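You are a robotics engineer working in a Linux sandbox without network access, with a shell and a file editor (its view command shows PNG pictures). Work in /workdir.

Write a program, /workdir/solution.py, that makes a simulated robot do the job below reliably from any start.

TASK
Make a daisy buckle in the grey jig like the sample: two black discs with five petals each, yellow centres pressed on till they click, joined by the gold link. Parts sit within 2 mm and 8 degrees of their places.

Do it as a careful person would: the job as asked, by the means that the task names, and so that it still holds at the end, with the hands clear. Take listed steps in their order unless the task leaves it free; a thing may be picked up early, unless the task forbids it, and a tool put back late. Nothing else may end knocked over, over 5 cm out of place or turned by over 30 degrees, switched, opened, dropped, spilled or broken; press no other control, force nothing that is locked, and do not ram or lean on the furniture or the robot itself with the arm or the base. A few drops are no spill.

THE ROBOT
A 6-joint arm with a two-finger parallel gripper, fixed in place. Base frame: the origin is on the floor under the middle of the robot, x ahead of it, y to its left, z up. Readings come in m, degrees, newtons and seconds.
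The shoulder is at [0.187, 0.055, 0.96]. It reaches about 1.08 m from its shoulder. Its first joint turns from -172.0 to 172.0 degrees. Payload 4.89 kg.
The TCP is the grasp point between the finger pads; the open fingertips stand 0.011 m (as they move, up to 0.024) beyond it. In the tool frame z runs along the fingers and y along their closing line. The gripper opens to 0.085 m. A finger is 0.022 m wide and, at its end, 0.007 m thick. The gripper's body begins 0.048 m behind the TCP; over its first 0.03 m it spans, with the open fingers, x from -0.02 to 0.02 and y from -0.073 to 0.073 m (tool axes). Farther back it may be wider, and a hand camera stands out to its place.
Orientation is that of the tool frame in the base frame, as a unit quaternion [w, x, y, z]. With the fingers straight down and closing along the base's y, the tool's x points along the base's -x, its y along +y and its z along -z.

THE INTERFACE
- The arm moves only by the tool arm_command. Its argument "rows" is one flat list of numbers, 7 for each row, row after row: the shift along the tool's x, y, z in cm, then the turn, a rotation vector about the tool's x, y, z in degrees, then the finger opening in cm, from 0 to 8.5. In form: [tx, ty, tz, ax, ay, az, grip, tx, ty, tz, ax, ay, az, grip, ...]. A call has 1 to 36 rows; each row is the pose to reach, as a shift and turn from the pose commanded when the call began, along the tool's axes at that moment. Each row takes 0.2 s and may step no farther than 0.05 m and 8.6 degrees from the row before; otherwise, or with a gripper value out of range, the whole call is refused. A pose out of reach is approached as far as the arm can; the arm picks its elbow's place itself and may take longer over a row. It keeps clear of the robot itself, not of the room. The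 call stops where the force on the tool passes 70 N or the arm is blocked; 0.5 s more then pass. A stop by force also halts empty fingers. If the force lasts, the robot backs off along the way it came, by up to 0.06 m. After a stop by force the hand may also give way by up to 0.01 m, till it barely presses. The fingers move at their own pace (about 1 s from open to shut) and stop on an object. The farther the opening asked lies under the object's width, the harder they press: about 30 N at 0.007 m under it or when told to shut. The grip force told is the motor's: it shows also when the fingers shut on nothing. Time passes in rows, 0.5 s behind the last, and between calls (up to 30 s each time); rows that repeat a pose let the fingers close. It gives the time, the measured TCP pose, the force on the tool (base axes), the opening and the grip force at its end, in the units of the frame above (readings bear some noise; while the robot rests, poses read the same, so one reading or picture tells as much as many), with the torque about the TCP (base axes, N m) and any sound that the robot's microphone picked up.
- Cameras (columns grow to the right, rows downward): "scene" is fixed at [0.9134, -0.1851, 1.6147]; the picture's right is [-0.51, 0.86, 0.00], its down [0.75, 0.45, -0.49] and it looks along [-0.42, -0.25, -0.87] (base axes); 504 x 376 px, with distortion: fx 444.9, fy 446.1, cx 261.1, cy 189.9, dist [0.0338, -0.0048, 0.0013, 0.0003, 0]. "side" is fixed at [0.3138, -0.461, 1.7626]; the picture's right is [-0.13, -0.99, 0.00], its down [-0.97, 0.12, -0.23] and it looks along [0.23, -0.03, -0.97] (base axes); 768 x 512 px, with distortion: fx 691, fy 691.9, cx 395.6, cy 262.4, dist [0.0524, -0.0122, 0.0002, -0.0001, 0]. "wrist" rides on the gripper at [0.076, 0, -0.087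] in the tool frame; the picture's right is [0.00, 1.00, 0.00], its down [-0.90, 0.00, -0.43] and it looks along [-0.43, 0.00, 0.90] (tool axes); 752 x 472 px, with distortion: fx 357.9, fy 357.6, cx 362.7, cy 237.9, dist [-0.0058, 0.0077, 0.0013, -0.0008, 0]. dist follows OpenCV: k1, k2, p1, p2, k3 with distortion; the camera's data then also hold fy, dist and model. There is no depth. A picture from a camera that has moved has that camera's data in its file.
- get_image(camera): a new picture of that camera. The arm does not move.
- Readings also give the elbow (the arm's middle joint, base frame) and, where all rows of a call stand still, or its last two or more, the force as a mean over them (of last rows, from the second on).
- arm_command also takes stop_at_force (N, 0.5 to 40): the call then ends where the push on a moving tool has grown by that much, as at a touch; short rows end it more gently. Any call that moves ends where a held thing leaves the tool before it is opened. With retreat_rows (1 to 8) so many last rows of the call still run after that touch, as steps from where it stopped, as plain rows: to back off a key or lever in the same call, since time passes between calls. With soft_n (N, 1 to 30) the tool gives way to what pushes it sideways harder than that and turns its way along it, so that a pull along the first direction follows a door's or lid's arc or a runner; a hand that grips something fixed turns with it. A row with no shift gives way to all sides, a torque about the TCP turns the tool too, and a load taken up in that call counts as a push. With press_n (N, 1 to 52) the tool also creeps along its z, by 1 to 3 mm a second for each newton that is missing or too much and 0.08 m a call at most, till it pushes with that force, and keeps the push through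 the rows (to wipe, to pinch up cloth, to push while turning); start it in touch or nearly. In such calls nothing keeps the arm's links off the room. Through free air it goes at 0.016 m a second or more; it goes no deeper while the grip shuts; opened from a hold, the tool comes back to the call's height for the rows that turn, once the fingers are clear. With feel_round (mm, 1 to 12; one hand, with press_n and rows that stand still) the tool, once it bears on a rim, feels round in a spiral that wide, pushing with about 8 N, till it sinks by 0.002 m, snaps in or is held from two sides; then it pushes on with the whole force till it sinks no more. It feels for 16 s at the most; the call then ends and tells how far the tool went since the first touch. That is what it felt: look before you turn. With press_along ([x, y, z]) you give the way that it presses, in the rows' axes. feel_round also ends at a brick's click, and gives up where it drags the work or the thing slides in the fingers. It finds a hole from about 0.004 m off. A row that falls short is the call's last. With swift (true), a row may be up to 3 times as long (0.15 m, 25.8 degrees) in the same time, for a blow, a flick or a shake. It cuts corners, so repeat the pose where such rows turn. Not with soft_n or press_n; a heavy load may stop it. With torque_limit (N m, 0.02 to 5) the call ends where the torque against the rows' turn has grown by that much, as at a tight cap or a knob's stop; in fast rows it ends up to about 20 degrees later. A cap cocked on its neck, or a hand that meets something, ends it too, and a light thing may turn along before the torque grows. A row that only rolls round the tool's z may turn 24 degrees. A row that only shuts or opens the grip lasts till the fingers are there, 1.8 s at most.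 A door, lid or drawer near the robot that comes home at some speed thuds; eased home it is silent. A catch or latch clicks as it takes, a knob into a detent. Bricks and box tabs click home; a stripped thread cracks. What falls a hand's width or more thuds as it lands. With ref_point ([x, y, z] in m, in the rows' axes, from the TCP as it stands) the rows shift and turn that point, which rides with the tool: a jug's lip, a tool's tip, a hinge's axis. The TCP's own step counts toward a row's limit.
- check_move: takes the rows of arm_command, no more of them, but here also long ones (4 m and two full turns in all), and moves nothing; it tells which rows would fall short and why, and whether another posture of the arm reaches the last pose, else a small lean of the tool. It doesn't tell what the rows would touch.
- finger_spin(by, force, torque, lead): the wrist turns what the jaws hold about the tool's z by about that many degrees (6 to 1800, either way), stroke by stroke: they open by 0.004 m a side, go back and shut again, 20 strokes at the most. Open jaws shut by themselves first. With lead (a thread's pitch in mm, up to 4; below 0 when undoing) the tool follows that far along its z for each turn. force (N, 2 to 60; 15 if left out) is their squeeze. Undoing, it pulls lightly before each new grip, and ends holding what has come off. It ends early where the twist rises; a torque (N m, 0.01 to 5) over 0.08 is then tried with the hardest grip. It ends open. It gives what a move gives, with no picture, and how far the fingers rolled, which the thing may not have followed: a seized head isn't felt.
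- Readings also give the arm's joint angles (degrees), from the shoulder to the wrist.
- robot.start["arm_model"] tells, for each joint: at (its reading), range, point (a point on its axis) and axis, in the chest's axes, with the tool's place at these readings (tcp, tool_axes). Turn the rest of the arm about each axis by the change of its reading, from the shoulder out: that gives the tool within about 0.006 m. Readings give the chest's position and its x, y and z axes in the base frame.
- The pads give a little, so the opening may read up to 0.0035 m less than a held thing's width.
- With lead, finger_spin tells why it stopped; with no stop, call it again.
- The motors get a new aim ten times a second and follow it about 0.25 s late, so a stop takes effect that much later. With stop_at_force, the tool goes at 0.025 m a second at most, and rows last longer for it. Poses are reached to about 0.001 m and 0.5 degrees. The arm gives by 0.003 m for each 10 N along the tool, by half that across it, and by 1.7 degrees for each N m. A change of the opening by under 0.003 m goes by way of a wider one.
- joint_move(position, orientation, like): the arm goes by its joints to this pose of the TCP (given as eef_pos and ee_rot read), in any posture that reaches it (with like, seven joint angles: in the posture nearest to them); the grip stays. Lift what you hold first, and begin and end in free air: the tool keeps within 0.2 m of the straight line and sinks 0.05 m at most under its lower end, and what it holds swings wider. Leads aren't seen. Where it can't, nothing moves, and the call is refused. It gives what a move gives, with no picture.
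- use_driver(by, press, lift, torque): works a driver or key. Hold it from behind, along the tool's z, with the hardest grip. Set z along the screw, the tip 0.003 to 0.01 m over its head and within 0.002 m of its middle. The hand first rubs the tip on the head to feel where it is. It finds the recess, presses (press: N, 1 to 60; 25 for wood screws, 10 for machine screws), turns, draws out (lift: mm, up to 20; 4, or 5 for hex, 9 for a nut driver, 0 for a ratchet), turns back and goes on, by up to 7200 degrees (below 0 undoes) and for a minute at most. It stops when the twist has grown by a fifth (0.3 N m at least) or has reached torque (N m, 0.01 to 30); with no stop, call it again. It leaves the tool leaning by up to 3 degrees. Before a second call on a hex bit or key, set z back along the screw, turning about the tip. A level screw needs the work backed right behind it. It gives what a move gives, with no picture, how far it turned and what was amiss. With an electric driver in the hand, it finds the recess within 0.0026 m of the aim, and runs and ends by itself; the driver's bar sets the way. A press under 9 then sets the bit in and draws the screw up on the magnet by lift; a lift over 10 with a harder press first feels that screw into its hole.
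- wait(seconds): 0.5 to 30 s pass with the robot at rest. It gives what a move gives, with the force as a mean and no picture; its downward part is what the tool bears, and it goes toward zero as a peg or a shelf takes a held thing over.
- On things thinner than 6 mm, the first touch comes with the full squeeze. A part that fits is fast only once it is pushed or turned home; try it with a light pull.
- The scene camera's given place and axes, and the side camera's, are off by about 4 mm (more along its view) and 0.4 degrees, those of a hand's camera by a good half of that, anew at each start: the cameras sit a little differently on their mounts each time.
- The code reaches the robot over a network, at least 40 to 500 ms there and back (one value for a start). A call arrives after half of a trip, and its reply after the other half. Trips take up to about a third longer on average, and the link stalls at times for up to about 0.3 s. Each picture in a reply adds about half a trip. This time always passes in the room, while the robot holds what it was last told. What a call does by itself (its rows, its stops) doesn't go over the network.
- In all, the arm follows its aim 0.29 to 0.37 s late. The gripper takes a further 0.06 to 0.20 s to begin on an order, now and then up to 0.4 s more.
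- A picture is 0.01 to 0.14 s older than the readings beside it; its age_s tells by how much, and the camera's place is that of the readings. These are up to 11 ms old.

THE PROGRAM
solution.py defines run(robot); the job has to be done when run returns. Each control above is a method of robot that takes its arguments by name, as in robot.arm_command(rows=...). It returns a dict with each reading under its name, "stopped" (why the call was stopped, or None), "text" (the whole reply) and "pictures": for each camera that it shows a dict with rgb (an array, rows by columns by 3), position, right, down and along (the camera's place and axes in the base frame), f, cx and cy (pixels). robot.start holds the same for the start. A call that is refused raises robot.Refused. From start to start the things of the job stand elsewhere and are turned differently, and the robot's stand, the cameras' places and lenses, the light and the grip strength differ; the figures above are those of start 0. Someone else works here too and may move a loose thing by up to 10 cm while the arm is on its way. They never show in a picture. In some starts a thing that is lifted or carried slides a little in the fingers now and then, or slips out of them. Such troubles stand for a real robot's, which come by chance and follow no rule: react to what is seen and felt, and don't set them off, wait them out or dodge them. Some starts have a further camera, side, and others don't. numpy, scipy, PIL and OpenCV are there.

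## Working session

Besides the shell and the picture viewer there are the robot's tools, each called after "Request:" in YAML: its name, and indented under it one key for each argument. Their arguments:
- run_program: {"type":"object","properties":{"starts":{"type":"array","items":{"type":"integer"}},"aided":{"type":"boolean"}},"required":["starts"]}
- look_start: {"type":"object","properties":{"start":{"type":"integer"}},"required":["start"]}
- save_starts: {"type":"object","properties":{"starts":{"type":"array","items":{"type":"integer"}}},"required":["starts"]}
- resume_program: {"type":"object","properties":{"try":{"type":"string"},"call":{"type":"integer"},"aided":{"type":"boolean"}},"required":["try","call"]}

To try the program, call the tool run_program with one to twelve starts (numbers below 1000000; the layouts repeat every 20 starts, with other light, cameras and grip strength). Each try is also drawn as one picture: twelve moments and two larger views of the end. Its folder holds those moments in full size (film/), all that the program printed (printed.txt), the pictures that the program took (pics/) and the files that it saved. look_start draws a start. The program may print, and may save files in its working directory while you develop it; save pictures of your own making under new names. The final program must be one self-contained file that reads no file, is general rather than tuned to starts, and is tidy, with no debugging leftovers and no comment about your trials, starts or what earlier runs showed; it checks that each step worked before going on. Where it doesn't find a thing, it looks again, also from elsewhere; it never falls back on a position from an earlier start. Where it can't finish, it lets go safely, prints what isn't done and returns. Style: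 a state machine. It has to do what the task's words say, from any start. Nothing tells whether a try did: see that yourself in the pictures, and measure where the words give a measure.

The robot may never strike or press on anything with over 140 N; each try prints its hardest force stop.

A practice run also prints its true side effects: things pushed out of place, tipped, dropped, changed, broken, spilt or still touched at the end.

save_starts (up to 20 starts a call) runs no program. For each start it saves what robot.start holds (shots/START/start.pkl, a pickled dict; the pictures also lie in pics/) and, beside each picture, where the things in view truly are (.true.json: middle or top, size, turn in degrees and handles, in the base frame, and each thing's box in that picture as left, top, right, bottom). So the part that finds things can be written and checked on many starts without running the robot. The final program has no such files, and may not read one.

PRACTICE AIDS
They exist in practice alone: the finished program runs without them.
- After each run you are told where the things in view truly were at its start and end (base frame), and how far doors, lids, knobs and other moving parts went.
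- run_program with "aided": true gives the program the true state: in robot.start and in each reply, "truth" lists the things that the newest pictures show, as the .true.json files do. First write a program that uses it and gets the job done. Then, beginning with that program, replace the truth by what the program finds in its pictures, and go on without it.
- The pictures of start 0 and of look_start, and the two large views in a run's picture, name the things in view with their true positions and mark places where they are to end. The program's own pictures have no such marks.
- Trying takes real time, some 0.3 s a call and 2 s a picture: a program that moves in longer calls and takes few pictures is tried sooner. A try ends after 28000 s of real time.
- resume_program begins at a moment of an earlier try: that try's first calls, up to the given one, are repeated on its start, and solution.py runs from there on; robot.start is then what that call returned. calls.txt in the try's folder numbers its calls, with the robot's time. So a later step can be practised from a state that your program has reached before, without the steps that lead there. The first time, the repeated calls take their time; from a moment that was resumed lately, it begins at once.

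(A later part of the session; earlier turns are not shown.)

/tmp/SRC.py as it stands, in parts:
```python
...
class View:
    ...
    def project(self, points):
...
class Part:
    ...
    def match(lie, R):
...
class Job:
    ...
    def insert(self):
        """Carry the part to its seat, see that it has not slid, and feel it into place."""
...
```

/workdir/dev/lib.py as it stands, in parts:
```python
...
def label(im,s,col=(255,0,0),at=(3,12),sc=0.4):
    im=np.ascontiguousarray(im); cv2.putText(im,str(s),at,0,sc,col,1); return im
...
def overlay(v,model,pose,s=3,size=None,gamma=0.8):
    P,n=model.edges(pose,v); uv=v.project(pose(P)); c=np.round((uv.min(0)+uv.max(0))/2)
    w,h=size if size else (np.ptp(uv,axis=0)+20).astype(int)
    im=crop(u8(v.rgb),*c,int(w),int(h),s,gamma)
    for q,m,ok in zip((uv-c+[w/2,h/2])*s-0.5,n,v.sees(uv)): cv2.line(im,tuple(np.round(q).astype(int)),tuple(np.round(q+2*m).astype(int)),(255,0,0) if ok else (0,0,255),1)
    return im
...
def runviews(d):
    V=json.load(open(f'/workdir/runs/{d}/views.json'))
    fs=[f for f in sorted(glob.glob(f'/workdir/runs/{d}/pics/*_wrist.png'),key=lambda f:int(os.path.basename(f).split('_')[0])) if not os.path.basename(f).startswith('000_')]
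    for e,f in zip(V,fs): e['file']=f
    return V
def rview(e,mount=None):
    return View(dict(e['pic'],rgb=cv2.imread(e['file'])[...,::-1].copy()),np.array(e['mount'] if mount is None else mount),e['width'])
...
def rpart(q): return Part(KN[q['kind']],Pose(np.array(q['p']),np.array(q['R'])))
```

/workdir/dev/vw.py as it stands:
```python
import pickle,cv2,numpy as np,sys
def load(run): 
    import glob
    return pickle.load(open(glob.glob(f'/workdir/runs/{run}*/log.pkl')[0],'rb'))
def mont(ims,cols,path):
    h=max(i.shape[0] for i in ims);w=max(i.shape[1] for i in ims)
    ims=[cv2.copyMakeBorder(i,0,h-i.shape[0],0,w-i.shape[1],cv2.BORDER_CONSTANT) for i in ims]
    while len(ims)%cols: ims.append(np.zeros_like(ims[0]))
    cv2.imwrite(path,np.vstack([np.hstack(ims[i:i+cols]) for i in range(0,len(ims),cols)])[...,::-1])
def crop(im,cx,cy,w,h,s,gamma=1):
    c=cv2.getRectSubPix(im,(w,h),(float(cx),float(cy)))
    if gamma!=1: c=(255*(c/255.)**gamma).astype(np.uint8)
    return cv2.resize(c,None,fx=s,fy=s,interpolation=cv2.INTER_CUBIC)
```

Request:
run_program:
  starts: [100,102,108,109,113,118]

```text
start 100: the program ran to its end; ended at 2646 s after 1635 calls; force stops 0; side effects: none; picture: runs/018_start100/film.png
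truly, at the start (base frame, m): black buckle disc middle [0.539, -0.584, 0.757], turned -16.0 degrees; white petal middle [0.517, -0.172, 0.761], turned 140.0 degrees; white petal middle [0.498, -0.246, 0.761], turned 128.0 degrees; white petal middle [0.505, -0.294, 0.761], turned 32.0 degrees; white petal middle [0.48, -0.4, 0.755], turned -38.0 degrees; white petal middle [0.549, -0.144, 0.761], turned 14.0 degrees; black buckle disc middle [0.636, -0.62, 0.757], turned -90.0 degrees; white petal middle [0.555, -0.192, 0.761], turned 10.0 degrees; white petal middle [0.585, -0.268, 0.761], turned 90.0 degrees; white petal middle [0.554, -0.378, 0.755], turned 41.0 degrees; white petal middle [0.695, -0.182, 0.755], turned 151.0 degrees; white petal middle [0.694, -0.229, 0.755], turned 90.0 degrees; gold link middle [0.477, -0.482, 0.754], turned 128.0 degrees; yellow daisy centre middle [0.707, -0.264, 0.756], turned 98.0 degrees; yellow daisy centre middle [0.628, -0.348, 0.756], turned -2.0 degrees; petal tile middle [0.559, -0.216, 0.753], turned -81.0 degrees
truly, at the end (base frame, m): black buckle disc middle [0.635, -0.498, 0.765], turned 90.0 degrees; white petal middle [0.619, -0.411, 0.769], turned 161.0 degrees; white petal middle [0.619, -0.509, 0.769], turned -161.0 degrees; white petal middle [0.625, -0.429, 0.769], turned -125.0 degrees; white petal middle [0.651, -0.41, 0.769], turned 15.0 degrees; white petal middle [0.635, -0.521, 0.769], turned -90.0 degrees; black buckle disc middle [0.635, -0.421, 0.765], turned -90.0 degrees; white petal middle [0.645, -0.43, 0.769], turned -55.0 degrees; white petal middle [0.635, -0.399, 0.769], turned 91.0 degrees; white petal middle [0.651, -0.509, 0.769], turned -17.0 degrees; white petal middle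 [0.685, -0.436, 0.755], turned 42.0 degrees; white petal middle [0.645, -0.49, 0.769], turned 55.0 degrees; gold link middle [0.477, -0.482, 0.754], turned 128.0 degrees; yellow daisy centre middle [0.707, -0.264, 0.756], turned 98.0 degrees; yellow daisy centre middle [0.628, -0.348, 0.756], turned -2.0 degrees; bead jar lid middle [0.75, -0.352, 0.816], turned 82.0 degrees
truly, parts that move: dial turns from 0 (shut) to 355 (open) degrees: 0 at the start, 0 to 0 on the way, 0 at the end
5 22.37  5.04] yaw 32 mark 0.0
[305] grip 1.90 want 9.90 err [0.22 0.19 0.44] [0.9 0.6 1.4]
Setback: the petal is not between the fingers
[305] STATE recover
[305] STATE survey
[305] travel at 95
[312] loose [('c', 0.82, 73, 197), ('c', 0.81, -7, 112), ('p', 0.78, 52, 24), ('c', 0.56, 106, 259)]
[312] travel at 95
  seats d:0.77/1.3/2 d:0.77/1.0/1 p:0.77/0.3/1 p:0.78/0.2/1 p:0.88/0.4/4 p:0.87/0.8/1 p:0.67/1.0/1 p:0.67/0.4/1 p:0.77/0.2/1 p:0.71/0.3/1 p:0.86/0.8/1
[314] inspect True petal flipped 0.96 [50.69 23.12  4.9 ] yaw 41 mark 0.0
[316] again petal side 0.48 [50.19 23.65  5.04] yaw 40 mark 0.0
[316] again petal side 0.48 [50.19 23.65  5.04] yaw 40 mark 0.0
[316] again petal side 0.48 [50.19 23.65  5.04] yaw 40 mark 1.0
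[316] plan down lean -24 cost 78.51 w 9.90 14.90 yaw -139.80 to [ 529.21 -391.02  785.96] 60.00
[316] travel at 95
[317] pre seen 1.00 d 0.29 shows True petal side 0.44 [50.43 23.82  5.04] yaw 41 mark 0.0
[317] grip 1.30 want 9.90 err [0.27 0.15 0.34] [ 0.6 -0.5  0.9]
Setback: the petal is not between the fingers
[317] STATE recover
[317] STATE survey
[317] travel at 95
[324] loose [('c', 0.82, 73, 196), ('c', 0.81, -6, 112), ('p', 0.61, 131, -196), ('p', 0.61, 55, 24), ('p', 0.53, -37, -47), ('c', 0.49, 107, 260), ('l', 0.43, -158, -20), ('c', 0.38, 151, -170)]
  seats d:0.78/1.4/1 d:0.76/0.7/1 p:0.67/0.3/2 p:0.80/0.1/1 p:0.83/0.3/4 p:0.87/0.7/0 p:0.64/1.0/1 p:0.69/0.4/1 p:0.73/0.2/1 p:0.66/0.3/2 p:0.89/0.8/0
[325] travel at 95
[326] inspect True petal flipped 0.94 [50.14 23.37  4.9 ] yaw 42 mark 0.0
[328] again petal side 0.45 [49.62 23.85  5.04] yaw 42 mark 0.0
[328] again petal side 0.45 [49.62 23.85  5.04] yaw 42 mark 0.0
[328] again petal side 0.45 [49.62 23.85  5.04] yaw 42 mark 1.0
[328] plan down lean 0 cost 86.72 w 9.90 19.90 yaw 42.32 to [ 525.13 -403.83  785.8 ] 0.00
[329] pre seen 1.00 d 1.62 shows True petal side 0.45 [51.04 24.63  5.04] yaw 36 mark 0.0
[329] grip 3.90 want 9.90 err [ 0.44 -0.19 -0.5 ] [ 0.5 -0.8 -0.6]
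Setback: the petal is not between the fingers
[329] STATE recover
[329] STATE survey
[336] loose [('c', 0.81, 73, 197), ('c', 0.81, -7, 112), ('p', 0.69, 52, 23), ('c', 0.6, -154, -28), ('c', 0.46, 106, 260), ('p', 0.44, -13, 346)]
  seats d:0.75/1.4/1 d:0.75/0.8/1 p:0.64/0.4/3 p:0.74/0.2/4 p:0.69/0.4/0 p:0.89/0.6/0 p:0.63/0.8/2 p:0.65/0.4/1 p:0.76/0.2/0 p:0.68/0.2/1 p:0.88/0.7/0
[337] STATE finish
[337] STATE report
Not done: 1 x petal, 2 x centre, 1 x link
END setbacks 8 transfers 70 pictures 337 sounds []

start 102: the program ran to its end; ended at 4371 s after 2441 calls; force stops 0; side effects: none; picture: runs/018_start102/film.png
truly, at the start (base frame, m): black buckle disc middle [0.452, -0.666, 0.757], turned 22.0 degrees; white petal middle [0.458, -0.187, 0.758], turned -59.0 degrees; white petal middle [0.425, -0.302, 0.755], turned 131.0 degrees; white petal middle [0.425, -0.416, 0.755], turned 127.0 degrees; white petal middle [0.464, -0.396, 0.759], turned -73.0 degrees; white petal middle [0.519, -0.151, 0.755], turned 77.0 degrees; black buckle disc middle [0.565, -0.661, 0.757], turned -74.0 degrees; white petal middle [0.539, -0.266, 0.761], turned 2.0 degrees; white petal middle [0.539, -0.314, 0.761], turned 13.0 degrees; white petal middle [0.531, -0.375, 0.761], turned -172.0 degrees; white petal middle [0.658, -0.193, 0.755], turned 98.0 degrees; white petal middle [0.591, -0.266, 0.761], turned 4.0 degrees; gold link middle [0.467, -0.449, 0.754], turned 122.0 degrees; yellow daisy centre middle [0.64, -0.292, 0.756], turned -38.0 degrees; yellow daisy centre middle [0.624, -0.365, 0.762], turned 82.0 degrees; bead jar lid middle [0.7, -0.402, 0.816], turned 82.0 degrees
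truly, at the end (base frame, m): black buckle disc middle [0.584, -0.547, 0.765], turned 90.0 degrees; white petal middle [0.705, -0.207, 0.755], turned 151.0 degrees; white petal middle [0.601, -0.558, 0.769], turned -19.0 degrees; white petal middle [0.595, -0.539, 0.769], turned 53.0 degrees; white petal middle [0.584, -0.57, 0.769], turned -90.0 degrees; white petal middle [0.601, -0.462, 0.769], turned 17.0 degrees; black buckle disc middle [0.585, -0.473, 0.765], turned -91.0 degrees; white petal middle [0.586, -0.451, 0.769], turned 88.0 degrees; white petal middle [0.569, -0.462, 0.769], turned 161.0 degrees; white petal middle [0.575, -0.482, 0.769], turned -127.0 degrees; white petal middle [0.596, -0.481, 0.769], turned -56.0 degrees; white petal middle [0.568, -0.558, 0.769], turned -161.0 degrees; gold link middle [0.467, -0.449, 0.754], turned 122.0 degrees; yellow daisy centre middle [0.64, -0.292, 0.756], turned -38.0 degrees; yellow daisy centre middle [0.624, -0.365, 0.762], turned 82.0 degrees; bead jar lid middle [0.7, -0.402, 0.816], turned 82.0 degrees
truly, parts that move: dial turns from 0 (shut) to 355 (open) degrees: 0 at the start, 0 to 0 on the way, 0 at the end
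w -90 mark 1.0
[480] again petal leaning 0.59 [  7.5  375.89   5.  ] yaw -90 mark 1.0
[480] again petal leaning 0.59 [  7.5  375.89   5.  ] yaw -90 mark 1.0
[480] plan down lean 0 cost 0.00 w 11.68 21.68 yaw -89.98 to [ 592.83 -133.78  775.5 ] 60.00
[481] pre seen 1.00 d 0.55 shows True petal leaning 0.71 [  7.52 375.34   5.  ] yaw -89 mark 1.0
[481] grip 11.90 want 11.68 err [-1.13  0.09  0.  ] [-0.4  0.   1.1]
[481] STATE set_down
[481] down True [ 0.21 -0.25  0.1 ] 11.90
[482] inspect True petal upright 0.83 [  7.82 375.06   5.  ] yaw 58 mark 1.0
[484] again petal leaning 0.55 [  7.66 375.12   5.  ] yaw 56 mark 1.0
[484] again petal leaning 0.55 [  7.66 375.12   5.  ] yaw 56 mark 1.0
[484] again petal leaning 0.55 [  7.66 375.12   5.  ] yaw 56 mark 1.0
[484] plan down lean 0 cost 0.00 w 11.68 21.68 yaw 56.41 to [ 592.83 -133.78  775.5 ] 60.00
[485] pre seen 1.00 d 0.64 shows True petal leaning 0.82 [  8.07 375.6    5.  ] yaw 57 mark 1.0
[485] grip 12.10 want 11.68 err [-0.09 -0.84  0.4 ] [-0.2  0.1  1.1]
[485] STATE set_down
[485] down True [0.51 0.05 0.1 ] 12.10
[486] inspect True petal upright 0.74 [  9.05 376.01   5.  ] yaw 63 mark 1.0
[488] again petal leaning 0.54 [  8.59 376.06   5.  ] yaw 57 mark 1.0
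[488] again petal leaning 0.54 [  8.59 376.06   5.  ] yaw 57 mark 1.0
[488] again petal leaning 0.54 [  8.59 376.06   5.  ] yaw 57 mark 1.0
[488] plan down lean 0 cost 0.00 w 11.68 21.68 yaw 56.89 to [ 592.83 -133.78  775.5 ] -0.00
[489] pre seen 1.00 d 0.47 shows True petal leaning 0.85 [  8.9  376.41   5.  ] yaw 61 mark 1.0
[489] grip 12.20 want 11.68 err [-0.82 -0.09  0.  ] [ 0.4 -0.3 -0.4]
[489] STATE set_down
[489] down True [0.29 0.14 0.1 ] 12.20
[490] inspect True petal upright 0.90 [  8.74 375.39   5.  ] yaw 5 mark 1.0
[490] plan seat lean 0 cost 0.00 w 11.68 21.68 yaw 4.83 to [ 560.97 -560.48  791.7 ] -162.31
[491] pre seen 1.00 d 0.34 shows True petal upright 0.74 [  9.05 375.53   5.  ] yaw 5 mark 1.0
[491] grip 11.80 want 11.68 err [-0.25  0.06 -0.1 ] [ 0.2 -0.1  0.1]
[492] hand seen 0.52 d [-0.32  0.25  0.  ] yaw 0.8 w 11.8 petal upright 0.95 [-17.22 -48.52  33.37] yaw -161 mark 1.0
[492] feel petal [0 0] from [ 0.07 -0.06  4.67] to [ 0.28  0.31 -0.13] True []
  seats d:0.91/1.0/1 d:0.82/0.8/0 p:0.89/0.5/1 p:0.76/0.4/2 p:0.77/0.2/0 p:0.88/0.5/0 p:0.70/0.3/1 p:0.88/0.1/1 p:0.89/0.4/2 p:0.83/0.1/0 p:0.86/0.5/1
[493] STATE finish
[493] STATE report
Not done: 1 x petal, 2 x centre, 1 x link
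END setbacks 1 transfers 118 pictures 493 sounds []

start 108: the program ran to its end; ended at 2133 s after 1296 calls; force stops 0; side effects: none; picture: runs/018_start108/film.png
truly, at the start (base frame, m): black buckle disc middle [0.521, -0.691, 0.757], turned -67.0 degrees; white petal middle [0.625, -0.121, 0.755], turned 0.0 degrees; white petal middle [0.482, -0.276, 0.755], turned 150.0 degrees; white petal middle [0.532, -0.365, 0.761], turned 10.0 degrees; white petal middle [0.459, -0.368, 0.755], turned -119.0 degrees; white petal middle [0.535, -0.211, 0.755], turned 142.0 degrees; black buckle disc middle [0.618, -0.718, 0.757], turned -77.0 degrees; white petal middle [0.584, -0.317, 0.761], turned 2.0 degrees; white petal middle [0.569, -0.368, 0.761], turned 113.0 degrees; white petal middle [0.584, -0.413, 0.761], turned 11.0 degrees; white petal middle [0.604, -0.162, 0.755], turned -50.0 degrees; white petal middle [0.626, -0.309, 0.761], turned -166.0 degrees; gold link middle [0.522, -0.563, 0.754], turned -12.0 degrees; yellow daisy centre middle [0.607, -0.364, 0.762], turned 60.0 degrees; yellow daisy centre middle [0.634, -0.461, 0.756], turned 77.0 degrees; petal tile middle [0.585, -0.34, 0.753], turned -88.0 degrees
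truly, at the end (base frame, m): black buckle disc middle [0.635, -0.597, 0.765], turned 90.0 degrees; white petal middle [0.651, -0.512, 0.769], turned 18.0 degrees; white petal middle [0.645, -0.531, 0.769], turned -55.0 degrees; white petal middle [0.625, -0.589, 0.769], turned 127.0 degrees; white petal middle [0.625, -0.531, 0.769], turned -127.0 degrees; white petal middle [0.645, -0.588, 0.769], turned 54.0 degrees; black buckle disc middle [0.635, -0.523, 0.765], turned -90.0 degrees; white petal middle [0.635, -0.5, 0.769], turned 87.0 degrees; white petal middle [0.619, -0.607, 0.769], turned -160.0 degrees; white petal middle [0.619, -0.513, 0.769], turned 162.0 degrees; white petal middle [0.651, -0.608, 0.769], turned -17.0 degrees; white petal middle [0.636, -0.619, 0.769], turned -90.0 degrees; gold link middle [0.635, -0.56, 0.767], turned -88.0 degrees; yellow daisy centre middle [0.635, -0.602, 0.773], turned 60.0 degrees; yellow daisy centre middle [0.635, -0.517, 0.773], turned -17.0 degrees; bead jar lid middle [0.75, -0.452, 0.816], turned 82.0 degrees
truly, parts that move: dial turns from 0 (shut) to 355 (open) degrees: 0 at the start, 0 to 0 on the way, 0 at the end
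de 0.72 [-139.4    69.27    6.38] yaw 53 mark 0.0
[238] plan down lean 0 cost 1.75 w 12.75 22.75 yaw -126.97 to [ 487.25 -494.76  772.26] -150.00
[239] pre seen 1.00 d 0.12 shows True centre side 0.78 [-139.52   69.27    6.38] yaw 54 mark 0.0
[239] grip 12.70 want 12.75 err [-0.75  0.53  0.1 ] [ 0.9  0.5 -0.4]
[239] STATE set_down
[239] travel at 95
[239] down True [ 0.01 -0.24 -0.48] 12.70
[239] travel at 95
[240] inspect True centre upright 0.91 [-139.6    69.38    6.  ] yaw 1 mark 0.0
[240] plan seat lean 0 cost 0.00 w 12.75 22.75 yaw 1.00 to [ 635.04 -517.92  797.2 ] -0.94
[241] pre seen 1.00 d 0.14 shows True centre upright 0.88 [-139.54   69.51    6.  ] yaw 2 mark 0.0
[241] grip 12.50 want 12.75 err [-0.05  0.01  0.1 ] [-0.4 -0.4 -1. ]
[242] hand seen 0.48 d [-0.19 -0.28  0.  ] yaw 5.4 w 12.5 centre upright 0.87 [ 0.34 42.11 37.2 ] yaw 4 mark 0.0
[242] feel centre [0 0] from [0.14 0.52 6.7 ] to [0.25 0.32 2.  ] False []
  seats d:0.84/0.9/1 d:0.84/0.6/1 p:0.87/0.5/3 p:0.79/0.6/0 p:0.92/0.7/1 p:0.88/0.3/1 p:0.87/0.6/1 p:0.67/1.1/5 p:0.69/0.2/0 p:0.77/0.7/1 p:0.85/0.4/0 p:0.60/0.3/1 c:0.87/0.5/0 c:0.87/0.8/0
[243] STATE press
[243] press -0.10 [-2.6  1.8 11.4] None ['snap']
  seats d:0.81/0.8/1 d:0.85/0.7/1 p:0.87/0.4/3 p:0.82/0.6/0 p:0.92/0.6/1 p:0.86/0.4/1 p:0.88/0.6/2 p:0.65/1.1/5 p:0.68/0.2/0 p:0.79/0.7/1 p:0.83/0.4/0 p:0.58/0.3/4 c:0.84/0.1/0 c:0.87/0.8/0
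[244] STATE press
[244] press -0.20 [-1.8  1.4 11.5] None ['snap']
  seats d:0.82/0.8/1 d:0.71/0.7/0 p:0.90/0.4/3 p:0.83/0.5/1 p:0.92/0.7/1 p:0.89/0.4/1 p:0.88/0.6/1 p:0.79/0.4/1 p:0.68/0.4/2 p:0.82/0.6/1 p:0.83/0.6/1 p:0.56/0.3/2 c:0.84/0.1/0 c:0.75/0.3/0
[246] inspect True link upright 0.87 [-112.58   -3.01    4.5 ] yaw 168 mark 1.0
[246] plan seat lean 0 cost 0.00 w 12.80 22.80 yaw -11.95 to [ 634.57 -559.95  788.7 ] -88.26
[247] pre seen 1.00 d 0.26 shows True link upright 0.82 [-112.74   -3.22    4.5 ] yaw 168 mark 1.0
[247] grip 12.80 want 12.80 err [0.04 0.1  0.4 ] [ 0.2  1.5 -0.1]
[248] hand seen 0.64 d [ 0.03 -0.12 -0.  ] yaw -0.1 w 12.8 link upright 0.80 [-0.71 -0.21 31.4 ] yaw 92 mark 1.0
[248] feel link [0 0] from [0.23 0.2  9.9 ] to [ 0.21 -0.3   0.2 ] True ['snap']
  seats d:0.79/0.7/1 d:0.64/0.6/1 p:0.85/0.4/4 p:0.82/0.5/0 p:0.92/0.6/1 p:0.85/0.4/1 p:0.87/0.5/2 p:0.83/0.8/2 p:0.67/0.8/3 p:0.81/0.5/2 p:0.84/0.9/2 p:0.56/0.3/3 c:0.79/0.2/0 c:0.78/0.5/0 l:0.77/0.5/1
[249] STATE finish
[249] STATE report
The buckle is assembled.
END setbacks 1 transfers 56 pictures 249 sounds ['snap']

start 109: the program ran to its end; ended at 11130 s after 5223 calls; force stops 0; side effects: none; picture: runs/018_start109/film.png
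truly, at the start (base frame, m): black buckle disc middle [0.625, -0.725, 0.757], turned 125.0 degrees; white petal middle [0.672, -0.235, 0.759], turned 33.0 degrees; white petal middle [0.594, -0.435, 0.755], turned 136.0 degrees; white petal middle [0.566, -0.392, 0.755], turned -110.0 degrees; white petal middle [0.602, -0.563, 0.755], turned 64.0 degrees; white petal middle [0.689, -0.268, 0.761], turned 7.0 degrees; black buckle disc middle [0.733, -0.717, 0.757], turned -58.0 degrees; white petal middle [0.689, -0.316, 0.761], turned 2.0 degrees; white petal middle [0.718, -0.353, 0.761], turned -159.0 degrees; white petal middle [0.663, -0.477, 0.755], turned 0.0 degrees; white petal middle [0.797, -0.298, 0.755], turned -153.0 degrees; white petal middle [0.741, -0.316, 0.761], turned 4.0 degrees; gold link middle [0.648, -0.571, 0.754], turned 144.0 degrees; yellow daisy centre middle [0.803, -0.362, 0.756], turned 46.0 degrees; yellow daisy centre middle [0.827, -0.546, 0.756], turned 112.0 degrees
truly, at the end (base frame, m): black buckle disc middle [0.736, -0.598, 0.765], turned 91.0 degrees; white petal middle [0.672, -0.235, 0.759], turned 33.0 degrees; white petal middle [0.594, -0.435, 0.755], turned 136.0 degrees; white petal middle [0.566, -0.392, 0.755], turned -110.0 degrees; white petal middle [0.602, -0.563, 0.755], turned 64.0 degrees; white petal middle [0.689, -0.268, 0.761], turned 7.0 degrees; black buckle disc middle [0.735, -0.522, 0.765], turned -90.0 degrees; white petal middle [0.689, -0.316, 0.761], turned 2.0 degrees; white petal middle [0.718, -0.353, 0.761], turned -159.0 degrees; white petal middle [0.66, -0.021, 0.755], turned -45.0 degrees; white petal middle [0.797, -0.298, 0.755], turned -153.0 degrees; white petal middle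 [0.741, -0.316, 0.761], turned 4.0 degrees; gold link middle [0.648, -0.571, 0.754], turned 144.0 degrees; yellow daisy centre middle [0.803, -0.362, 0.756], turned 46.0 degrees; yellow daisy centre middle [0.827, -0.546, 0.756], turned 112.0 degrees; bead jar lid middle [0.85, -0.452, 0.816], turned 82.0 degrees
truly, parts that move: dial turns from 0 (shut) to 355 (open) degrees: 0 at the start, 0 to 0 on the way, 0 at the end
.15] 18.60
[1093] travel at 95
[1094] inspect True petal flipped 0.92 [-73.44 420.16   4.9 ] yaw 167 mark 0.0
[1096] again petal leaning 0.59 [-73.6  419.98   4.9 ] yaw 166 mark 0.0
[1096] again petal leaning 0.59 [-73.6  419.98   4.9 ] yaw 166 mark 0.0
[1096] again petal leaning 0.59 [-73.6  419.98   4.9 ] yaw 166 mark 0.0
[1096] plan down lean 0 cost 0.00 w 11.68 21.68 yaw 165.66 to [ 663.11 -136.14  775.5 ] 60.00
[1097] pre seen 1.00 d 0.45 shows True petal leaning 0.63 [-73.83 419.6    4.9 ] yaw 169 mark 0.0
[1097] grip 12.00 want 11.68 err [ 0.49  0.96 -0.3 ] [-0.3  0.1  0.6]
[1097] STATE set_down
[1097] down True [-0.29 -0.36 -0.4 ] 12.00
[1098] inspect True petal side 0.62 [-70.72 423.35   5.04] yaw 64 mark 0.0
[1100] again petal side 0.37 [-70.47 423.6    5.04] yaw -112 mark 0.0
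[1100] again petal side 0.37 [-70.47 423.6    5.04] yaw -112 mark 1.0
[1100] again petal side 0.37 [-70.47 423.6    5.04] yaw -112 mark 0.0
[1100] plan down lean 0 cost 0.00 w 17.86 27.86 yaw -22.12 to [ 655.43 -148.97  771.36] -120.00
[1101] pre seen 1.00 d 0.84 shows True petal side 0.34 [-69.79 423.1    5.04] yaw -116 mark 1.0
[1101] grip 18.20 want 17.86 err [-0.07 -0.18 -0.2 ] [-0.2 -0.3  0.3]
[1101] STATE set_down
[1101] travel at 95
[1101] down True [ 0.06 -0.08 -0.97] 18.20
[1101] travel at 95
[1102] inspect True petal side 0.85 [-75.28 422.56   5.04] yaw -32 mark 0.0
[1104] again petal side 0.60 [-75.42 422.73   5.04] yaw -32 mark 0.0
[1104] again petal side 0.60 [-75.42 422.73   5.04] yaw -32 mark 0.0
[1104] again petal side 0.60 [-75.42 422.73   5.04] yaw -32 mark 1.0
[1104] plan down lean 0 cost 0.00 w 17.86 27.86 yaw -121.81 to [ 650.29 -143.82  771.36] -150.00
[1105] pre seen 1.00 d 0.49 shows True petal side 0.63 [-75.58 422.27   5.04] yaw -33 mark 1.0
[1105] grip 18.50 want 17.86 err [ 0.71 -1.01  0.1 ] [-0.5  0.2  1.9]
[1105] STATE set_down
[1105] travel at 95
Setback: a move was the held thing left the tool; the commanded pose is now the measured one
[1105] STATE recover
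[1105] STATE survey
[1111] loose [('c', 0.8, 69, 199), ('c', 0.8, 93, 14), ('p', 0.76, 64, 263), ('p', 0.71, -64, 324), ('p', 0.71, -134, -3), ('p', 0.69, -141, 124), ('p', 0.66, -46, 245), ('p', 0.66, -171, 168), ('p', 0.64, -46, 293), ('p', 0.62, 7, 245), ('c', 0.61, -82, -15), ('p', 0.39, 30, 128)]
[1111] travel at 130
  seats d:0.72/0.6/1 d:0.51/0.5/0
[1112] STATE finish
[1112] STATE report
Not done: 10 x petal, 2 x centre, 1 x link
END setbacks 2 transfers 272 pictures 1112 sounds []

start 113: the program ran to its end; ended at 2395 s after 1414 calls; force stops 1, the hardest at 70 N; side effects: rinse glass was pushed out of place; picture: runs/018_start113/film.png
truly, at the start (base frame, m): black buckle disc middle [0.602, -0.569, 0.757], turned 95.0 degrees; white petal middle [0.535, -0.106, 0.755], turned -106.0 degrees; white petal middle [0.587, -0.166, 0.761], turned -7.0 degrees; white petal middle [0.587, -0.214, 0.761], turned 10.0 degrees; white petal middle [0.579, -0.338, 0.755], turned 115.0 degrees; white petal middle [0.667, -0.022, 0.755], turned 77.0 degrees; black buckle disc middle [0.687, -0.58, 0.757], turned -70.0 degrees; white petal middle [0.626, -0.138, 0.761], turned 122.0 degrees; white petal middle [0.639, -0.214, 0.761], turned 13.0 degrees; white petal middle [0.639, -0.262, 0.761], turned 11.0 degrees; white petal middle [0.702, -0.077, 0.755], turned -170.0 degrees; white petal middle [0.754, -0.154, 0.755], turned -4.0 degrees; gold link middle [0.583, -0.393, 0.754], turned 79.0 degrees; yellow daisy centre middle [0.692, -0.214, 0.762], turned 90.0 degrees; yellow daisy centre middle [0.658, -0.3, 0.756], turned 48.0 degrees
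truly, at the end (base frame, m): black buckle disc middle [0.685, -0.448, 0.765], turned 91.0 degrees; white petal middle [0.695, -0.44, 0.769], turned 51.0 degrees; white petal middle [0.675, -0.38, 0.77], turned -116.0 degrees; white petal middle [0.668, -0.361, 0.771], turned 148.0 degrees; white petal middle [0.695, -0.381, 0.769], turned -54.0 degrees; white petal middle [0.701, -0.361, 0.769], turned 18.0 degrees; black buckle disc middle [0.685, -0.372, 0.765], turned -91.0 degrees; white petal middle [0.685, -0.349, 0.769], turned 91.0 degrees; white petal middle [0.67, -0.459, 0.769], turned -161.0 degrees; white petal middle [0.686, -0.47, 0.769], turned -90.0 degrees; white petal middle [0.675, -0.44, 0.769], turned 126.0 degrees; white petal middle [0.701, -0.459, 0.769], turned -17.0 degrees; gold link middle [0.684, -0.41, 0.767], turned 90.0 degrees; yellow daisy centre middle [0.685, -0.453, 0.773], turned -14.0 degrees; yellow daisy centre middle [0.685, -0.367, 0.773], turned 101.0 degrees; bead jar lid middle [0.8, -0.302, 0.816], turned 82.0 degrees
truly, parts that move: dial turns from 0 (shut) to 355 (open) degrees: 0 at the start, 0 to 0 on the way, 0 at the end
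 0.0
[286] plan seat lean 0 cost 0.08 w 12.75 22.75 yaw 29.58 to [ 685.19 -366.49  797.2 ] 30.25
[287] pre seen 1.00 d 0.83 shows True centre upright 0.84 [-153.11   66.42    6.  ] yaw 7 mark 0.0
[287] grip 12.70 want 12.75 err [ 0.14  0.12 -0.2 ] [ 0.3 -0.1 -0.3]
[288] hand seen 0.52 d [-0.56 -0.39 -0.  ] yaw 0.3 w 12.7 centre upright 0.87 [ 1.24 43.95 37.4 ] yaw 0 mark 0.0
[288] feel centre [0 0] from [ 0.02 -0.05  6.7 ] to [ 0.02 -0.45  3.7 ] True []
[288] feel centre [0.8 0. ] from [-0.27  0.65  6.1 ] to [0.13 0.35 3.2 ] False []
[288] feel centre [-0.8  0. ] from [-0.87  0.65  6.3 ] to [-0.97  0.65  3.2 ] False []
[288] feel centre [0.  0.8] from [0.03 0.95 6.1 ] to [-0.07  0.75  3.3 ] False []
[288] feel centre [-0.  -0.8] from [ 0.32 -0.45  6.7 ] to [-0.08 -0.95  2.8 ] False []
  seats d:0.70/0.8/0 d:0.66/1.0/2 p:0.72/0.7/5 p:0.62/0.4/1 p:0.48/0.9/3 p:0.88/0.2/3 p:0.49/0.3/4 p:0.63/0.5/10 p:0.64/0.5/1 p:0.62/0.7/0 p:0.76/0.6/0 p:0.86/0.6/6 c:0.81/0.2/0 c:0.82/0.5/0
[289] STATE press
[289] press 0.00 [-0.4 -0.2  1.4] stopped in row 15: the force on the tool changed by as much as was asked; the commanded pose now lies on the row's line, as far along as the tool got ['snap']
  seats d:0.63/0.7/1 d:0.65/0.8/2 p:0.70/0.7/3 p:0.62/0.5/2 p:0.47/0.9/3 p:0.85/0.3/3 p:0.50/0.8/3 p:0.62/0.2/5 p:0.65/0.5/1 p:0.60/0.7/1 p:0.75/0.6/1 p:0.86/0.6/6 c:0.83/0.0/0 c:0.84/0.4/0
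[290] STATE press
[290] press -0.30 [-3.6  2.6 13.3] None ['snap']
  seats d:0.65/0.8/1 d:0.66/0.7/1 p:0.75/0.3/1 p:0.64/0.4/2 p:0.47/0.8/3 p:0.87/0.3/3 p:0.46/0.5/5 p:0.62/0.1/3 p:0.64/0.5/1 p:0.67/0.7/1 p:0.74/0.6/1 p:0.85/0.6/6 c:0.82/0.1/0 c:0.68/0.1/0
[292] inspect True link upright 0.80 [-101.99   16.78    4.5 ] yaw 79 mark 1.0
[292] plan seat lean 0 cost 0.00 w 12.80 22.80 yaw 79.46 to [ 684.53 -410.28  788.7 ] 89.91
[293] pre seen 1.00 d 0.78 shows True link upright 0.85 [-101.54   17.42    4.5 ] yaw 79 mark 1.0
[293] grip 12.80 want 12.80 err [ 0.13  0.17 -0.2 ] [ 0.  -0.4 -0.1]
[294] hand seen 0.62 d [-1.08  0.13  0.  ] yaw -0.2 w 12.8 link upright 0.75 [-0.69  1.11 30.9 ] yaw 90 mark 1.0
[294] feel link [0 0] from [0.06 0.23 9.5 ] to [-0.04  0.23  0.1 ] True ['snap']
  seats d:0.59/0.6/2 d:0.58/1.0/3 p:0.71/0.3/2 p:0.64/0.9/1 p:0.48/0.7/5 p:0.91/0.6/5 p:0.48/0.9/3 p:0.69/0.7/5 p:0.65/0.5/2 p:0.65/1.1/1 p:0.79/0.4/2 p:0.87/0.9/7 c:0.79/0.1/0 c:0.75/0.1/0 l:0.81/0.7/0
[295] STATE finish
[295] STATE report
The buckle is assembled.
END setbacks 5 transfers 58 pictures 295 sounds ['snap']

start 118: the program ran to its end; ended at 8830 s after 4465 calls; force stops 0; side effects: none; picture: runs/018_start118/film.png
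truly, at the start (base frame, m): black buckle disc middle [0.425, -0.533, 0.757], turned 9.0 degrees; white petal middle [0.381, -0.12, 0.755], turned -31.0 degrees; white petal middle [0.376, -0.236, 0.755], turned -166.0 degrees; white petal middle [0.432, -0.224, 0.761], turned 13.0 degrees; white petal middle [0.434, -0.272, 0.761], turned 21.0 degrees; white petal middle [0.587, -0.039, 0.755], turned -171.0 degrees; black buckle disc middle [0.524, -0.567, 0.757], turned -63.0 degrees; white petal middle [0.49, -0.185, 0.761], turned 140.0 degrees; white petal middle [0.483, -0.221, 0.761], turned 16.0 degrees; white petal middle [0.493, -0.294, 0.761], turned -160.0 degrees; white petal middle [0.545, -0.045, 0.755], turned -11.0 degrees; white petal middle [0.571, -0.156, 0.755], turned 94.0 degrees; gold link middle [0.44, -0.396, 0.754], turned -122.0 degrees; yellow daisy centre middle [0.608, -0.204, 0.756], turned 179.0 degrees; yellow daisy centre middle [0.611, -0.236, 0.756], turned -109.0 degrees; bead jar lid middle [0.65, -0.302, 0.816], turned 82.0 degrees
truly, at the end (base frame, m): black buckle disc middle [0.535, -0.447, 0.765], turned 90.0 degrees; white petal middle [0.552, -0.362, 0.769], turned 19.0 degrees; white petal middle [0.376, -0.236, 0.755], turned -166.0 degrees; white petal middle [0.432, -0.224, 0.761], turned 13.0 degrees; white petal middle [0.434, -0.272, 0.761], turned 21.0 degrees; white petal middle [0.545, -0.439, 0.769], turned 54.0 degrees; black buckle disc middle [0.536, -0.372, 0.765], turned -90.0 degrees; white petal middle [0.49, -0.185, 0.761], turned 140.0 degrees; white petal middle [0.483, -0.221, 0.761], turned 16.0 degrees; white petal middle [0.493, -0.294, 0.761], turned -160.0 degrees; white petal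 middle [0.551, -0.458, 0.769], turned -17.0 degrees; white petal middle [0.571, -0.156, 0.755], turned 94.0 degrees; gold link middle [0.44, -0.396, 0.754], turned -122.0 degrees; yellow daisy centre middle [0.608, -0.204, 0.756], turned 179.0 degrees; yellow daisy centre middle [0.611, -0.236, 0.756], turned -109.0 degrees; bead jar lid middle [0.65, -0.302, 0.816], turned 82.0 degrees
truly, parts that move: dial turns from 0 (shut) to 355 (open) degrees: 0 at the start, 0 to 0 on the way, 0 at the end
k 1.0
[918] plan down lean 0 cost 0.01 w 11.68 21.68 yaw 59.31 to [539.87  19.15 775.5 ] 120.00
[919] pre seen 1.00 d 0.20 shows True petal leaning 0.62 [  8.2  423.81   5.  ] yaw 61 mark 1.0
[919] grip 11.90 want 11.68 err [-0.53  0.77  0.1 ] [ 0.3 -0.6  0.1]
[919] STATE set_down
[919] down True [ 0.17 -0.17 -0.3 ] 11.90
[920] inspect True petal upright 0.61 [  7.85 423.82   5.  ] yaw 122 mark 1.0
[922] again petal leaning 0.72 [  7.87 423.83   5.  ] yaw 122 mark 1.0
[922] again petal leaning 0.72 [  7.87 423.83   5.  ] yaw 122 mark 1.0
[922] again petal leaning 0.72 [  7.87 423.83   5.  ] yaw 122 mark 0.4
[922] plan down lean 0 cost 0.00 w 11.68 21.68 yaw -58.35 to [545.87  19.15 775.5 ] -120.00
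[923] pre seen 1.00 d 0.20 shows True petal leaning 0.77 [  7.81 423.64   5.  ] yaw 122 mark 1.0
[923] grip 12.20 want 11.68 err [-0.19  0.1  -0.2 ] [0.  0.1 0.7]
[923] STATE set_down
[923] down True [ 0.2  -0.49  0.  ] 12.20
[924] inspect True petal upright 0.64 [  8.29 423.67   5.  ] yaw 59 mark 1.0
[926] again petal leaning 0.67 [  8.14 423.49   5.  ] yaw 59 mark 1.0
[926] again petal leaning 0.67 [  8.14 423.49   5.  ] yaw 59 mark 1.0
[926] again petal leaning 0.67 [  8.14 423.49   5.  ] yaw 59 mark 1.0
[926] plan down lean 0 cost 0.01 w 11.68 21.68 yaw 59.23 to [542.87  19.96 775.5 ] 90.00
[927] pre seen 1.00 d 0.35 shows True petal leaning 0.64 [  8.36 423.76   5.  ] yaw 62 mark 1.0
[927] grip 11.80 want 11.68 err [-0.78  0.5  -0.1 ] [ 0.9  0.3 -0.7]
[927] STATE set_down
[927] down True [ 0.59 -0.29 -0.1 ] 11.80
[928] inspect True petal upright 0.60 [  8.21 423.68   5.  ] yaw 91 mark 1.0
[930] again petal upright 0.77 [  8.22 423.66   5.  ] yaw 91 mark 1.0
[930] again petal upright 0.77 [  8.22 423.66   5.  ] yaw 91 mark 1.0
[930] again petal upright 0.77 [  8.22 423.66   5.  ] yaw 91 mark 1.0
[930] plan seat lean 0 cost 0.00 w 11.68 21.68 yaw 91.38 to [ 549.31 -434.17  791.7 ] 53.83
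[931] pre seen 1.00 d 0.49 shows True petal upright 0.63 [  8.32 424.14   5.  ] yaw 93 mark 1.0
[931] grip 12.10 want 11.68 err [ 0.09 -0.22 -0.3 ] [-1.   0.  -0.3]
[931] travel at 130
[932] hand seen 0.60 d [-0.41  0.23  0.  ] yaw -0.5 w 12.1 petal upright 0.91 [  9.88 -30.17  33.2 ] yaw 53 mark 1.0
[932] feel petal [0 0] from [0.37 0.25 4.2 ] to [ 0.63  0.07 -0.  ] False []
  seats d:0.76/0.9/0 d:0.78/0.8/0 p:0.83/0.1/0 p:0.64/0.2/3 p:0.87/0.1/2
[933] STATE finish
[933] STATE report
Not done: 7 x petal, 2 x centre, 1 x link
END setbacks 0 transfers 229 pictures 933 sounds []
```

```bash
cd /workdir; cat > dev/brief.py <<'E'
import sys,re
# compact log: one line per inspection
out=[];cur=''
for l in open(f'/workdir/runs/{sys.argv[1]}/printed.txt'):
    l=l.rstrip()
    m=re.match(r'\[(\d+)\] (.*)',l); n,b=(m.group(1),m.group(2)) if m else ('',l)
    num=lambda s:[float(x) for x in re.findall(r'-?\d+\.?\d*',s)]
    if b.startswith('inspect'):
        out.append(cur); w=b.split(); v=num(b[b.index('['):]); cur=f'{n}: {w[2][0]} {w[3][:4]} {w[4]} ({v[0]:.0f},{v[1]:.0f})y{v[3]:.0f}'+('' if w[1]=='True' else ' NOSHOW'); last=''
    elif b.startswith('again'):
        w=b.split(); v=num(b[b.index('['):]); s=f' >{w[2][:4]} {w[3]} y{v[3]:.0f} m'
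        cur+=('' if s==last else s)+f'{v[4]:+.0f}'; last=s
    elif b.startswith('plan'): w=b.split(); cur+=f' | {w[1]} l{w[3]} c{float(w[5]):.0f} w{float(w[7]):.0f}'
    elif b.startswith('pre'): w=b.split(); cur+=f' pre {w[9]}/{w[4]}'
    elif b.startswith('grip'): cur+=' g'+b.split()[1][:-1]
    elif b.startswith('hand'): v=num(b); cur+=f' hand {v[1]:.1f},{v[2]:.1f},{v[4]:.0f} s{v[6]:.2f} feel'
    elif b.startswith('feel'): cur+=f' {num(b[b.index(" to "):])[2]:.1f}'
    elif b.startswith('Setback'): cur+=' !!'+b[8:48]
    elif b.startswith('STATE survey'): cur+=' SURVEY'
    elif b.startswith('press'): cur+=' press '+b.split()[1]+b[-9:]
    elif '!!' in b: cur+=' '+' '.join(w for w in b.split() if '!!' in w)
    elif b.startswith(('stray','jig','END','Not done')): cur+=' ['+b[:60]+']'
out.append(cur)
a,b=(int(x) for x in sys.argv[2:4]) if len(sys.argv)>2 else (0,999)
print('\n'.join(out[a:b]))
E
python3 dev/brief.py 018_start108 0 42
```

```text
Traceback (most recent call last):
  File "/workdir/dev/brief.py", line 14, in <module>
    elif b.startswith('pre'): w=b.split(); cur+=f' pre {w[9]}/{w[4]}'
                                                        ~^^^
IndexError: list index out of range
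```

```bash
cd /workdir && python3 dev/brief.py 018_start100 0 32; echo; python3 dev/brief.py 018_start113 0 64
```

```text
 [jig [ 635.13 -459.78  750.  ] 90.02 0.87 [-0.25  3.31 -2.15 ]
14: d upri 0.94 (-101,-122)y-16 | seat l0 c0 w58 pre 0.84/0.34 g57.1 !! a move was the held thing left the tool SURVEY
24: d upri 0.52 (-62,-97)y-19 >lean 0.40 y29 m+0+0+0 | down l0 c0 w58 pre 0.35/0.85 g57.9
28: d upri 0.96 (-103,-103)y-151 | seat l0 c0 w58 pre 0.81/0.63 g57.0 hand -0.1,0.2,-1 s0.72 feel -0.1
32: d upri 0.94 (1,-155)y-90 | seat l0 c0 w58 pre 0.82/0.67 g57.0 hand -0.5,-0.1,-0 s0.80 feel 0.3
36: p upri 0.57 (-81,81)y50 >lean 0.64 y40 m+1+1+1 | down l0 c0 w12 pre 0.50/0.80 g12.0
40: p upri 0.80 (9,408)y-2 >lean 0.62 y-0 m+1+1+1 | down l0 c0 w12 pre 0.67/0.63 g12.2
44: p upri 0.64 (9,408)y61 >lean 0.54 y61 m+1+1+1 | down l0 c0 w12 pre 0.65/0.34 g12.0
48: p upri 0.60 (8,408)y-121 >side 0.48 y-119 m+0+1+0 | down l0 c0 w18 pre 0.61/0.26 g18.3
52: p side 0.81 (9,420)y156 >side 0.61 y155 m+0+0+1 | down l0 c0 w18 pre 0.67/0.40 g18.2
56: p upri 0.94 (9,404)y-17 | seat l0 c0 w12 pre 0.72/0.42 g11.9 hand -0.3,-0.1,1 s0.92 feel -0.3
60: p upri 0.72 (-155,60)y-38 >lean 0.54 y-37 m+1+1+1 | down l0 c0 w12 pre 0.58/0.57 g12.0
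64: p upri 0.72 (-136,40)y177 >lean 0.62 y177 m+1+1+1 | down l0 c0 w12 pre 0.65/0.76 g12.1
68: p upri 0.86 (-104,24)y-148 | seat l0 c0 w12 pre 0.61/0.64 g12.0 hand -1.8,-0.2,6 s0.93 feel 2.6 2.7 2.0 2.4 2.5 2.5 2.2 2.6 2.6 2.4 1.4 2.7 2.7 !! the petal does not go into its place
71: p upri 0.81 (-105,25)y156 >lean 0.64 y155 m+1+1+1 | down l0 c0 w12 pre 0.74/0.19 g11.9
75: p upri 0.75 (-103,24)y61 >lean 0.57 y60 m+1+1+1 | down l0 c0 w12 pre 0.81/0.59 g12.1
79: p upri 0.66 (-102,24)y159 >lean 0.63 y150 m+1+1+1 | down l0 c0 w12 pre 0.68/0.90 g12.0
83: p upri 0.75 (-103,23)y-89 >lean 0.60 y-89 m+1+1+0 | down l0 c1 w12 pre 0.65/0.68 g12.2
87: p upri 0.74 (-103,24)y92 >lean 0.61 y92 m+1+1+1 | down l0 c0 w12 pre 0.65/0.35 g11.8
91: p upri 0.76 (-103,24)y-93 >side 0.54 y-83 m+0+1+0 | down l0 c1 w18 pre 0.56/1.10 g18.7
95: p side 0.80 (-103,20)y-179 >side 0.68 y180 m+0+0+1 | down l0 c1 w18 pre 0.71/0.50 g18.4
99: p upri 0.92 (-105,21)y-49 | seat l0 c0 w12 pre 0.71/0.71 g11.7 hand -0.5,0.0,-1 s0.95 feel -0.3
103: p upri 0.75 (61,278)y152 >lean 0.68 y151 m+1+1+1 | down l0 c0 w12 pre 0.77/0.16 g12.1
107: p upri 0.73 (9,408)y-150 >lean 0.56 y-150 m+1+1+1 | down l0 c0 w12 pre 0.83/0.35 g12.0
111: p upri 0.68 (8,408)y150 >lean 0.60 y150 m+1+1+1 | down l0 c0 w12 pre 0.75/0.41 g12.0
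115: p upri 0.65 (9,408)y61 >lean 0.58 y61 m+1+1+1 | down l0 c0 w12 pre 0.65/0.61 g12.2
119: p upri 0.73 (9,408)y179 >lean 0.55 y179 m+1+1+1 | down l0 c0 w12 pre 0.73/0.41 g12.0
123: p upri 0.67 (8,408)y-121 >lean 0.55 y-121 m+1+1+1 | down l0 c0 w12 pre 0.82/0.73 g12.1
127: p upri 0.71 (8,408)y-148 >lean 0.63 y-148 m+1+1+1 | down l0 c0 w12 pre 0.78/0.60 g11.8
131: p upri 0.72 (9,408)y179 >lean 0.59 y179 m+1+1+1 | down l0 c0 w12 pre 0.78/0.15 g12.1
135: p upri 0.71 (8,408)y-150 >lean 0.60 y-150 m+1+1+1 | down l0 c0 w12 pre 0.84/0.36 g12.1
139: p upri 0.62 (8,408)y-92 >lean 0.54 y-92 m+1+1+1 | down l0 c0 w12 pre 0.57/0.78 g12.1
Traceback (most recent call last):
  File "/workdir/dev/brief.py", line 14, in <module>
    elif b.startswith('pre'): w=b.split(); cur+=f' pre {w[9]}/{w[4]}'
                                                        ~^^^
IndexError: list index out of range
```

```bash
cd /workdir && sed -i "s/elif b.startswith('pre'):/elif b.startswith('pre '):/" dev/brief.py && cat > /tmp/h.py <<'E'
import sys; sys.path.insert(0,'/workdir/dev')
from lib import *
ims=[]
for d,ns in (('018_start100',(36,40,44,48,56,60,68,103)),('018_start118',(920,924,928)),('017_start40',(41,46,51))):
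    V=runviews(d)
    for n in ns:
        e=V[n-1]; v=rview(e); p=rpart(e['parts'][0]); R=np.array(e['R'])
        print(d,n,np.round(np.array(e['p'])-p.pose.p),R[:,2],'cam',np.round(v.camera.p-p.pose.p),v.project(p.pose.p))
        ims.append(label(overlay(v,p.kind.shape,p.pose,4,(60,60),1.0),f'{d[-3:]} {n}'))
cv2.imwrite('v/a.png',np.vstack([np.hstack(ims[:7]),np.hstack(ims[7:14])])[...,::-1])
E
python3 /tmp/h.py
```

```text
018_start100 36 [ 14. -12.  66.] [-0.07  0.05 -1.  ] cam [-38.  28. 162.] [363.86 211.42]
018_start100 40 [19. -2. 66.] [-0.09  0.01 -1.  ] cam [-46.   3. 162.] [361.91 209.25]
018_start100 44 [19. -2. 65.] [-0.09  0.01 -1.  ] cam [-46.   3. 162.] [362.89 209.22]
018_start100 48 [19. -2. 66.] [-0.09  0.01 -1.  ] cam [-46.   4. 162.] [361.55 208.96]
018_start100 56 [31.  0. 65.] [-0.26  0.03 -0.96] cam [-17.   4. 171.] [355.25 209.21]
018_start100 60 [ 12. -14.  66.] [-0.06  0.06 -1.  ] cam [-36.  32. 162.] [365.36 212.01]
018_start100 68 [ 15. -14.  66.] [-0.06  0.06 -1.  ] cam [-34.  31. 163.] [362.36 207.04]
018_start100 103 [-9.  3. 74.] [ 0.25 -0.07 -0.97] cam [-101.   29.  142.] [361.34 211.92]
018_start118 920 [20.  0. 65.] [-0.09 -0.   -1.  ] cam [-50.  -3. 162.] [363.41 217.19]
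018_start118 924 [20. -0. 66.] [-0.09 -0.   -1.  ] cam [-50.  -3. 162.] [363.85 216.64]
018_start118 928 [21. -0. 66.] [-0.09 -0.   -1.  ] cam [-50.  -3. 163.] [364.56 216.61]
017_start40 41 [ 33. -25.  59.] [-0.34  0.26 -0.9 ] cam [  8.  -7. 169.] [363.39 211.52]
017_start40 46 [19. 39. 59.] [-0.19 -0.38 -0.9 ] cam [  7.  10. 169.] [366.01 208.15]
017_start40 51 [ 29. -29.  59.] [-0.31  0.29 -0.9 ] cam [  6.  -8. 169.] [366.26 212.64]
```

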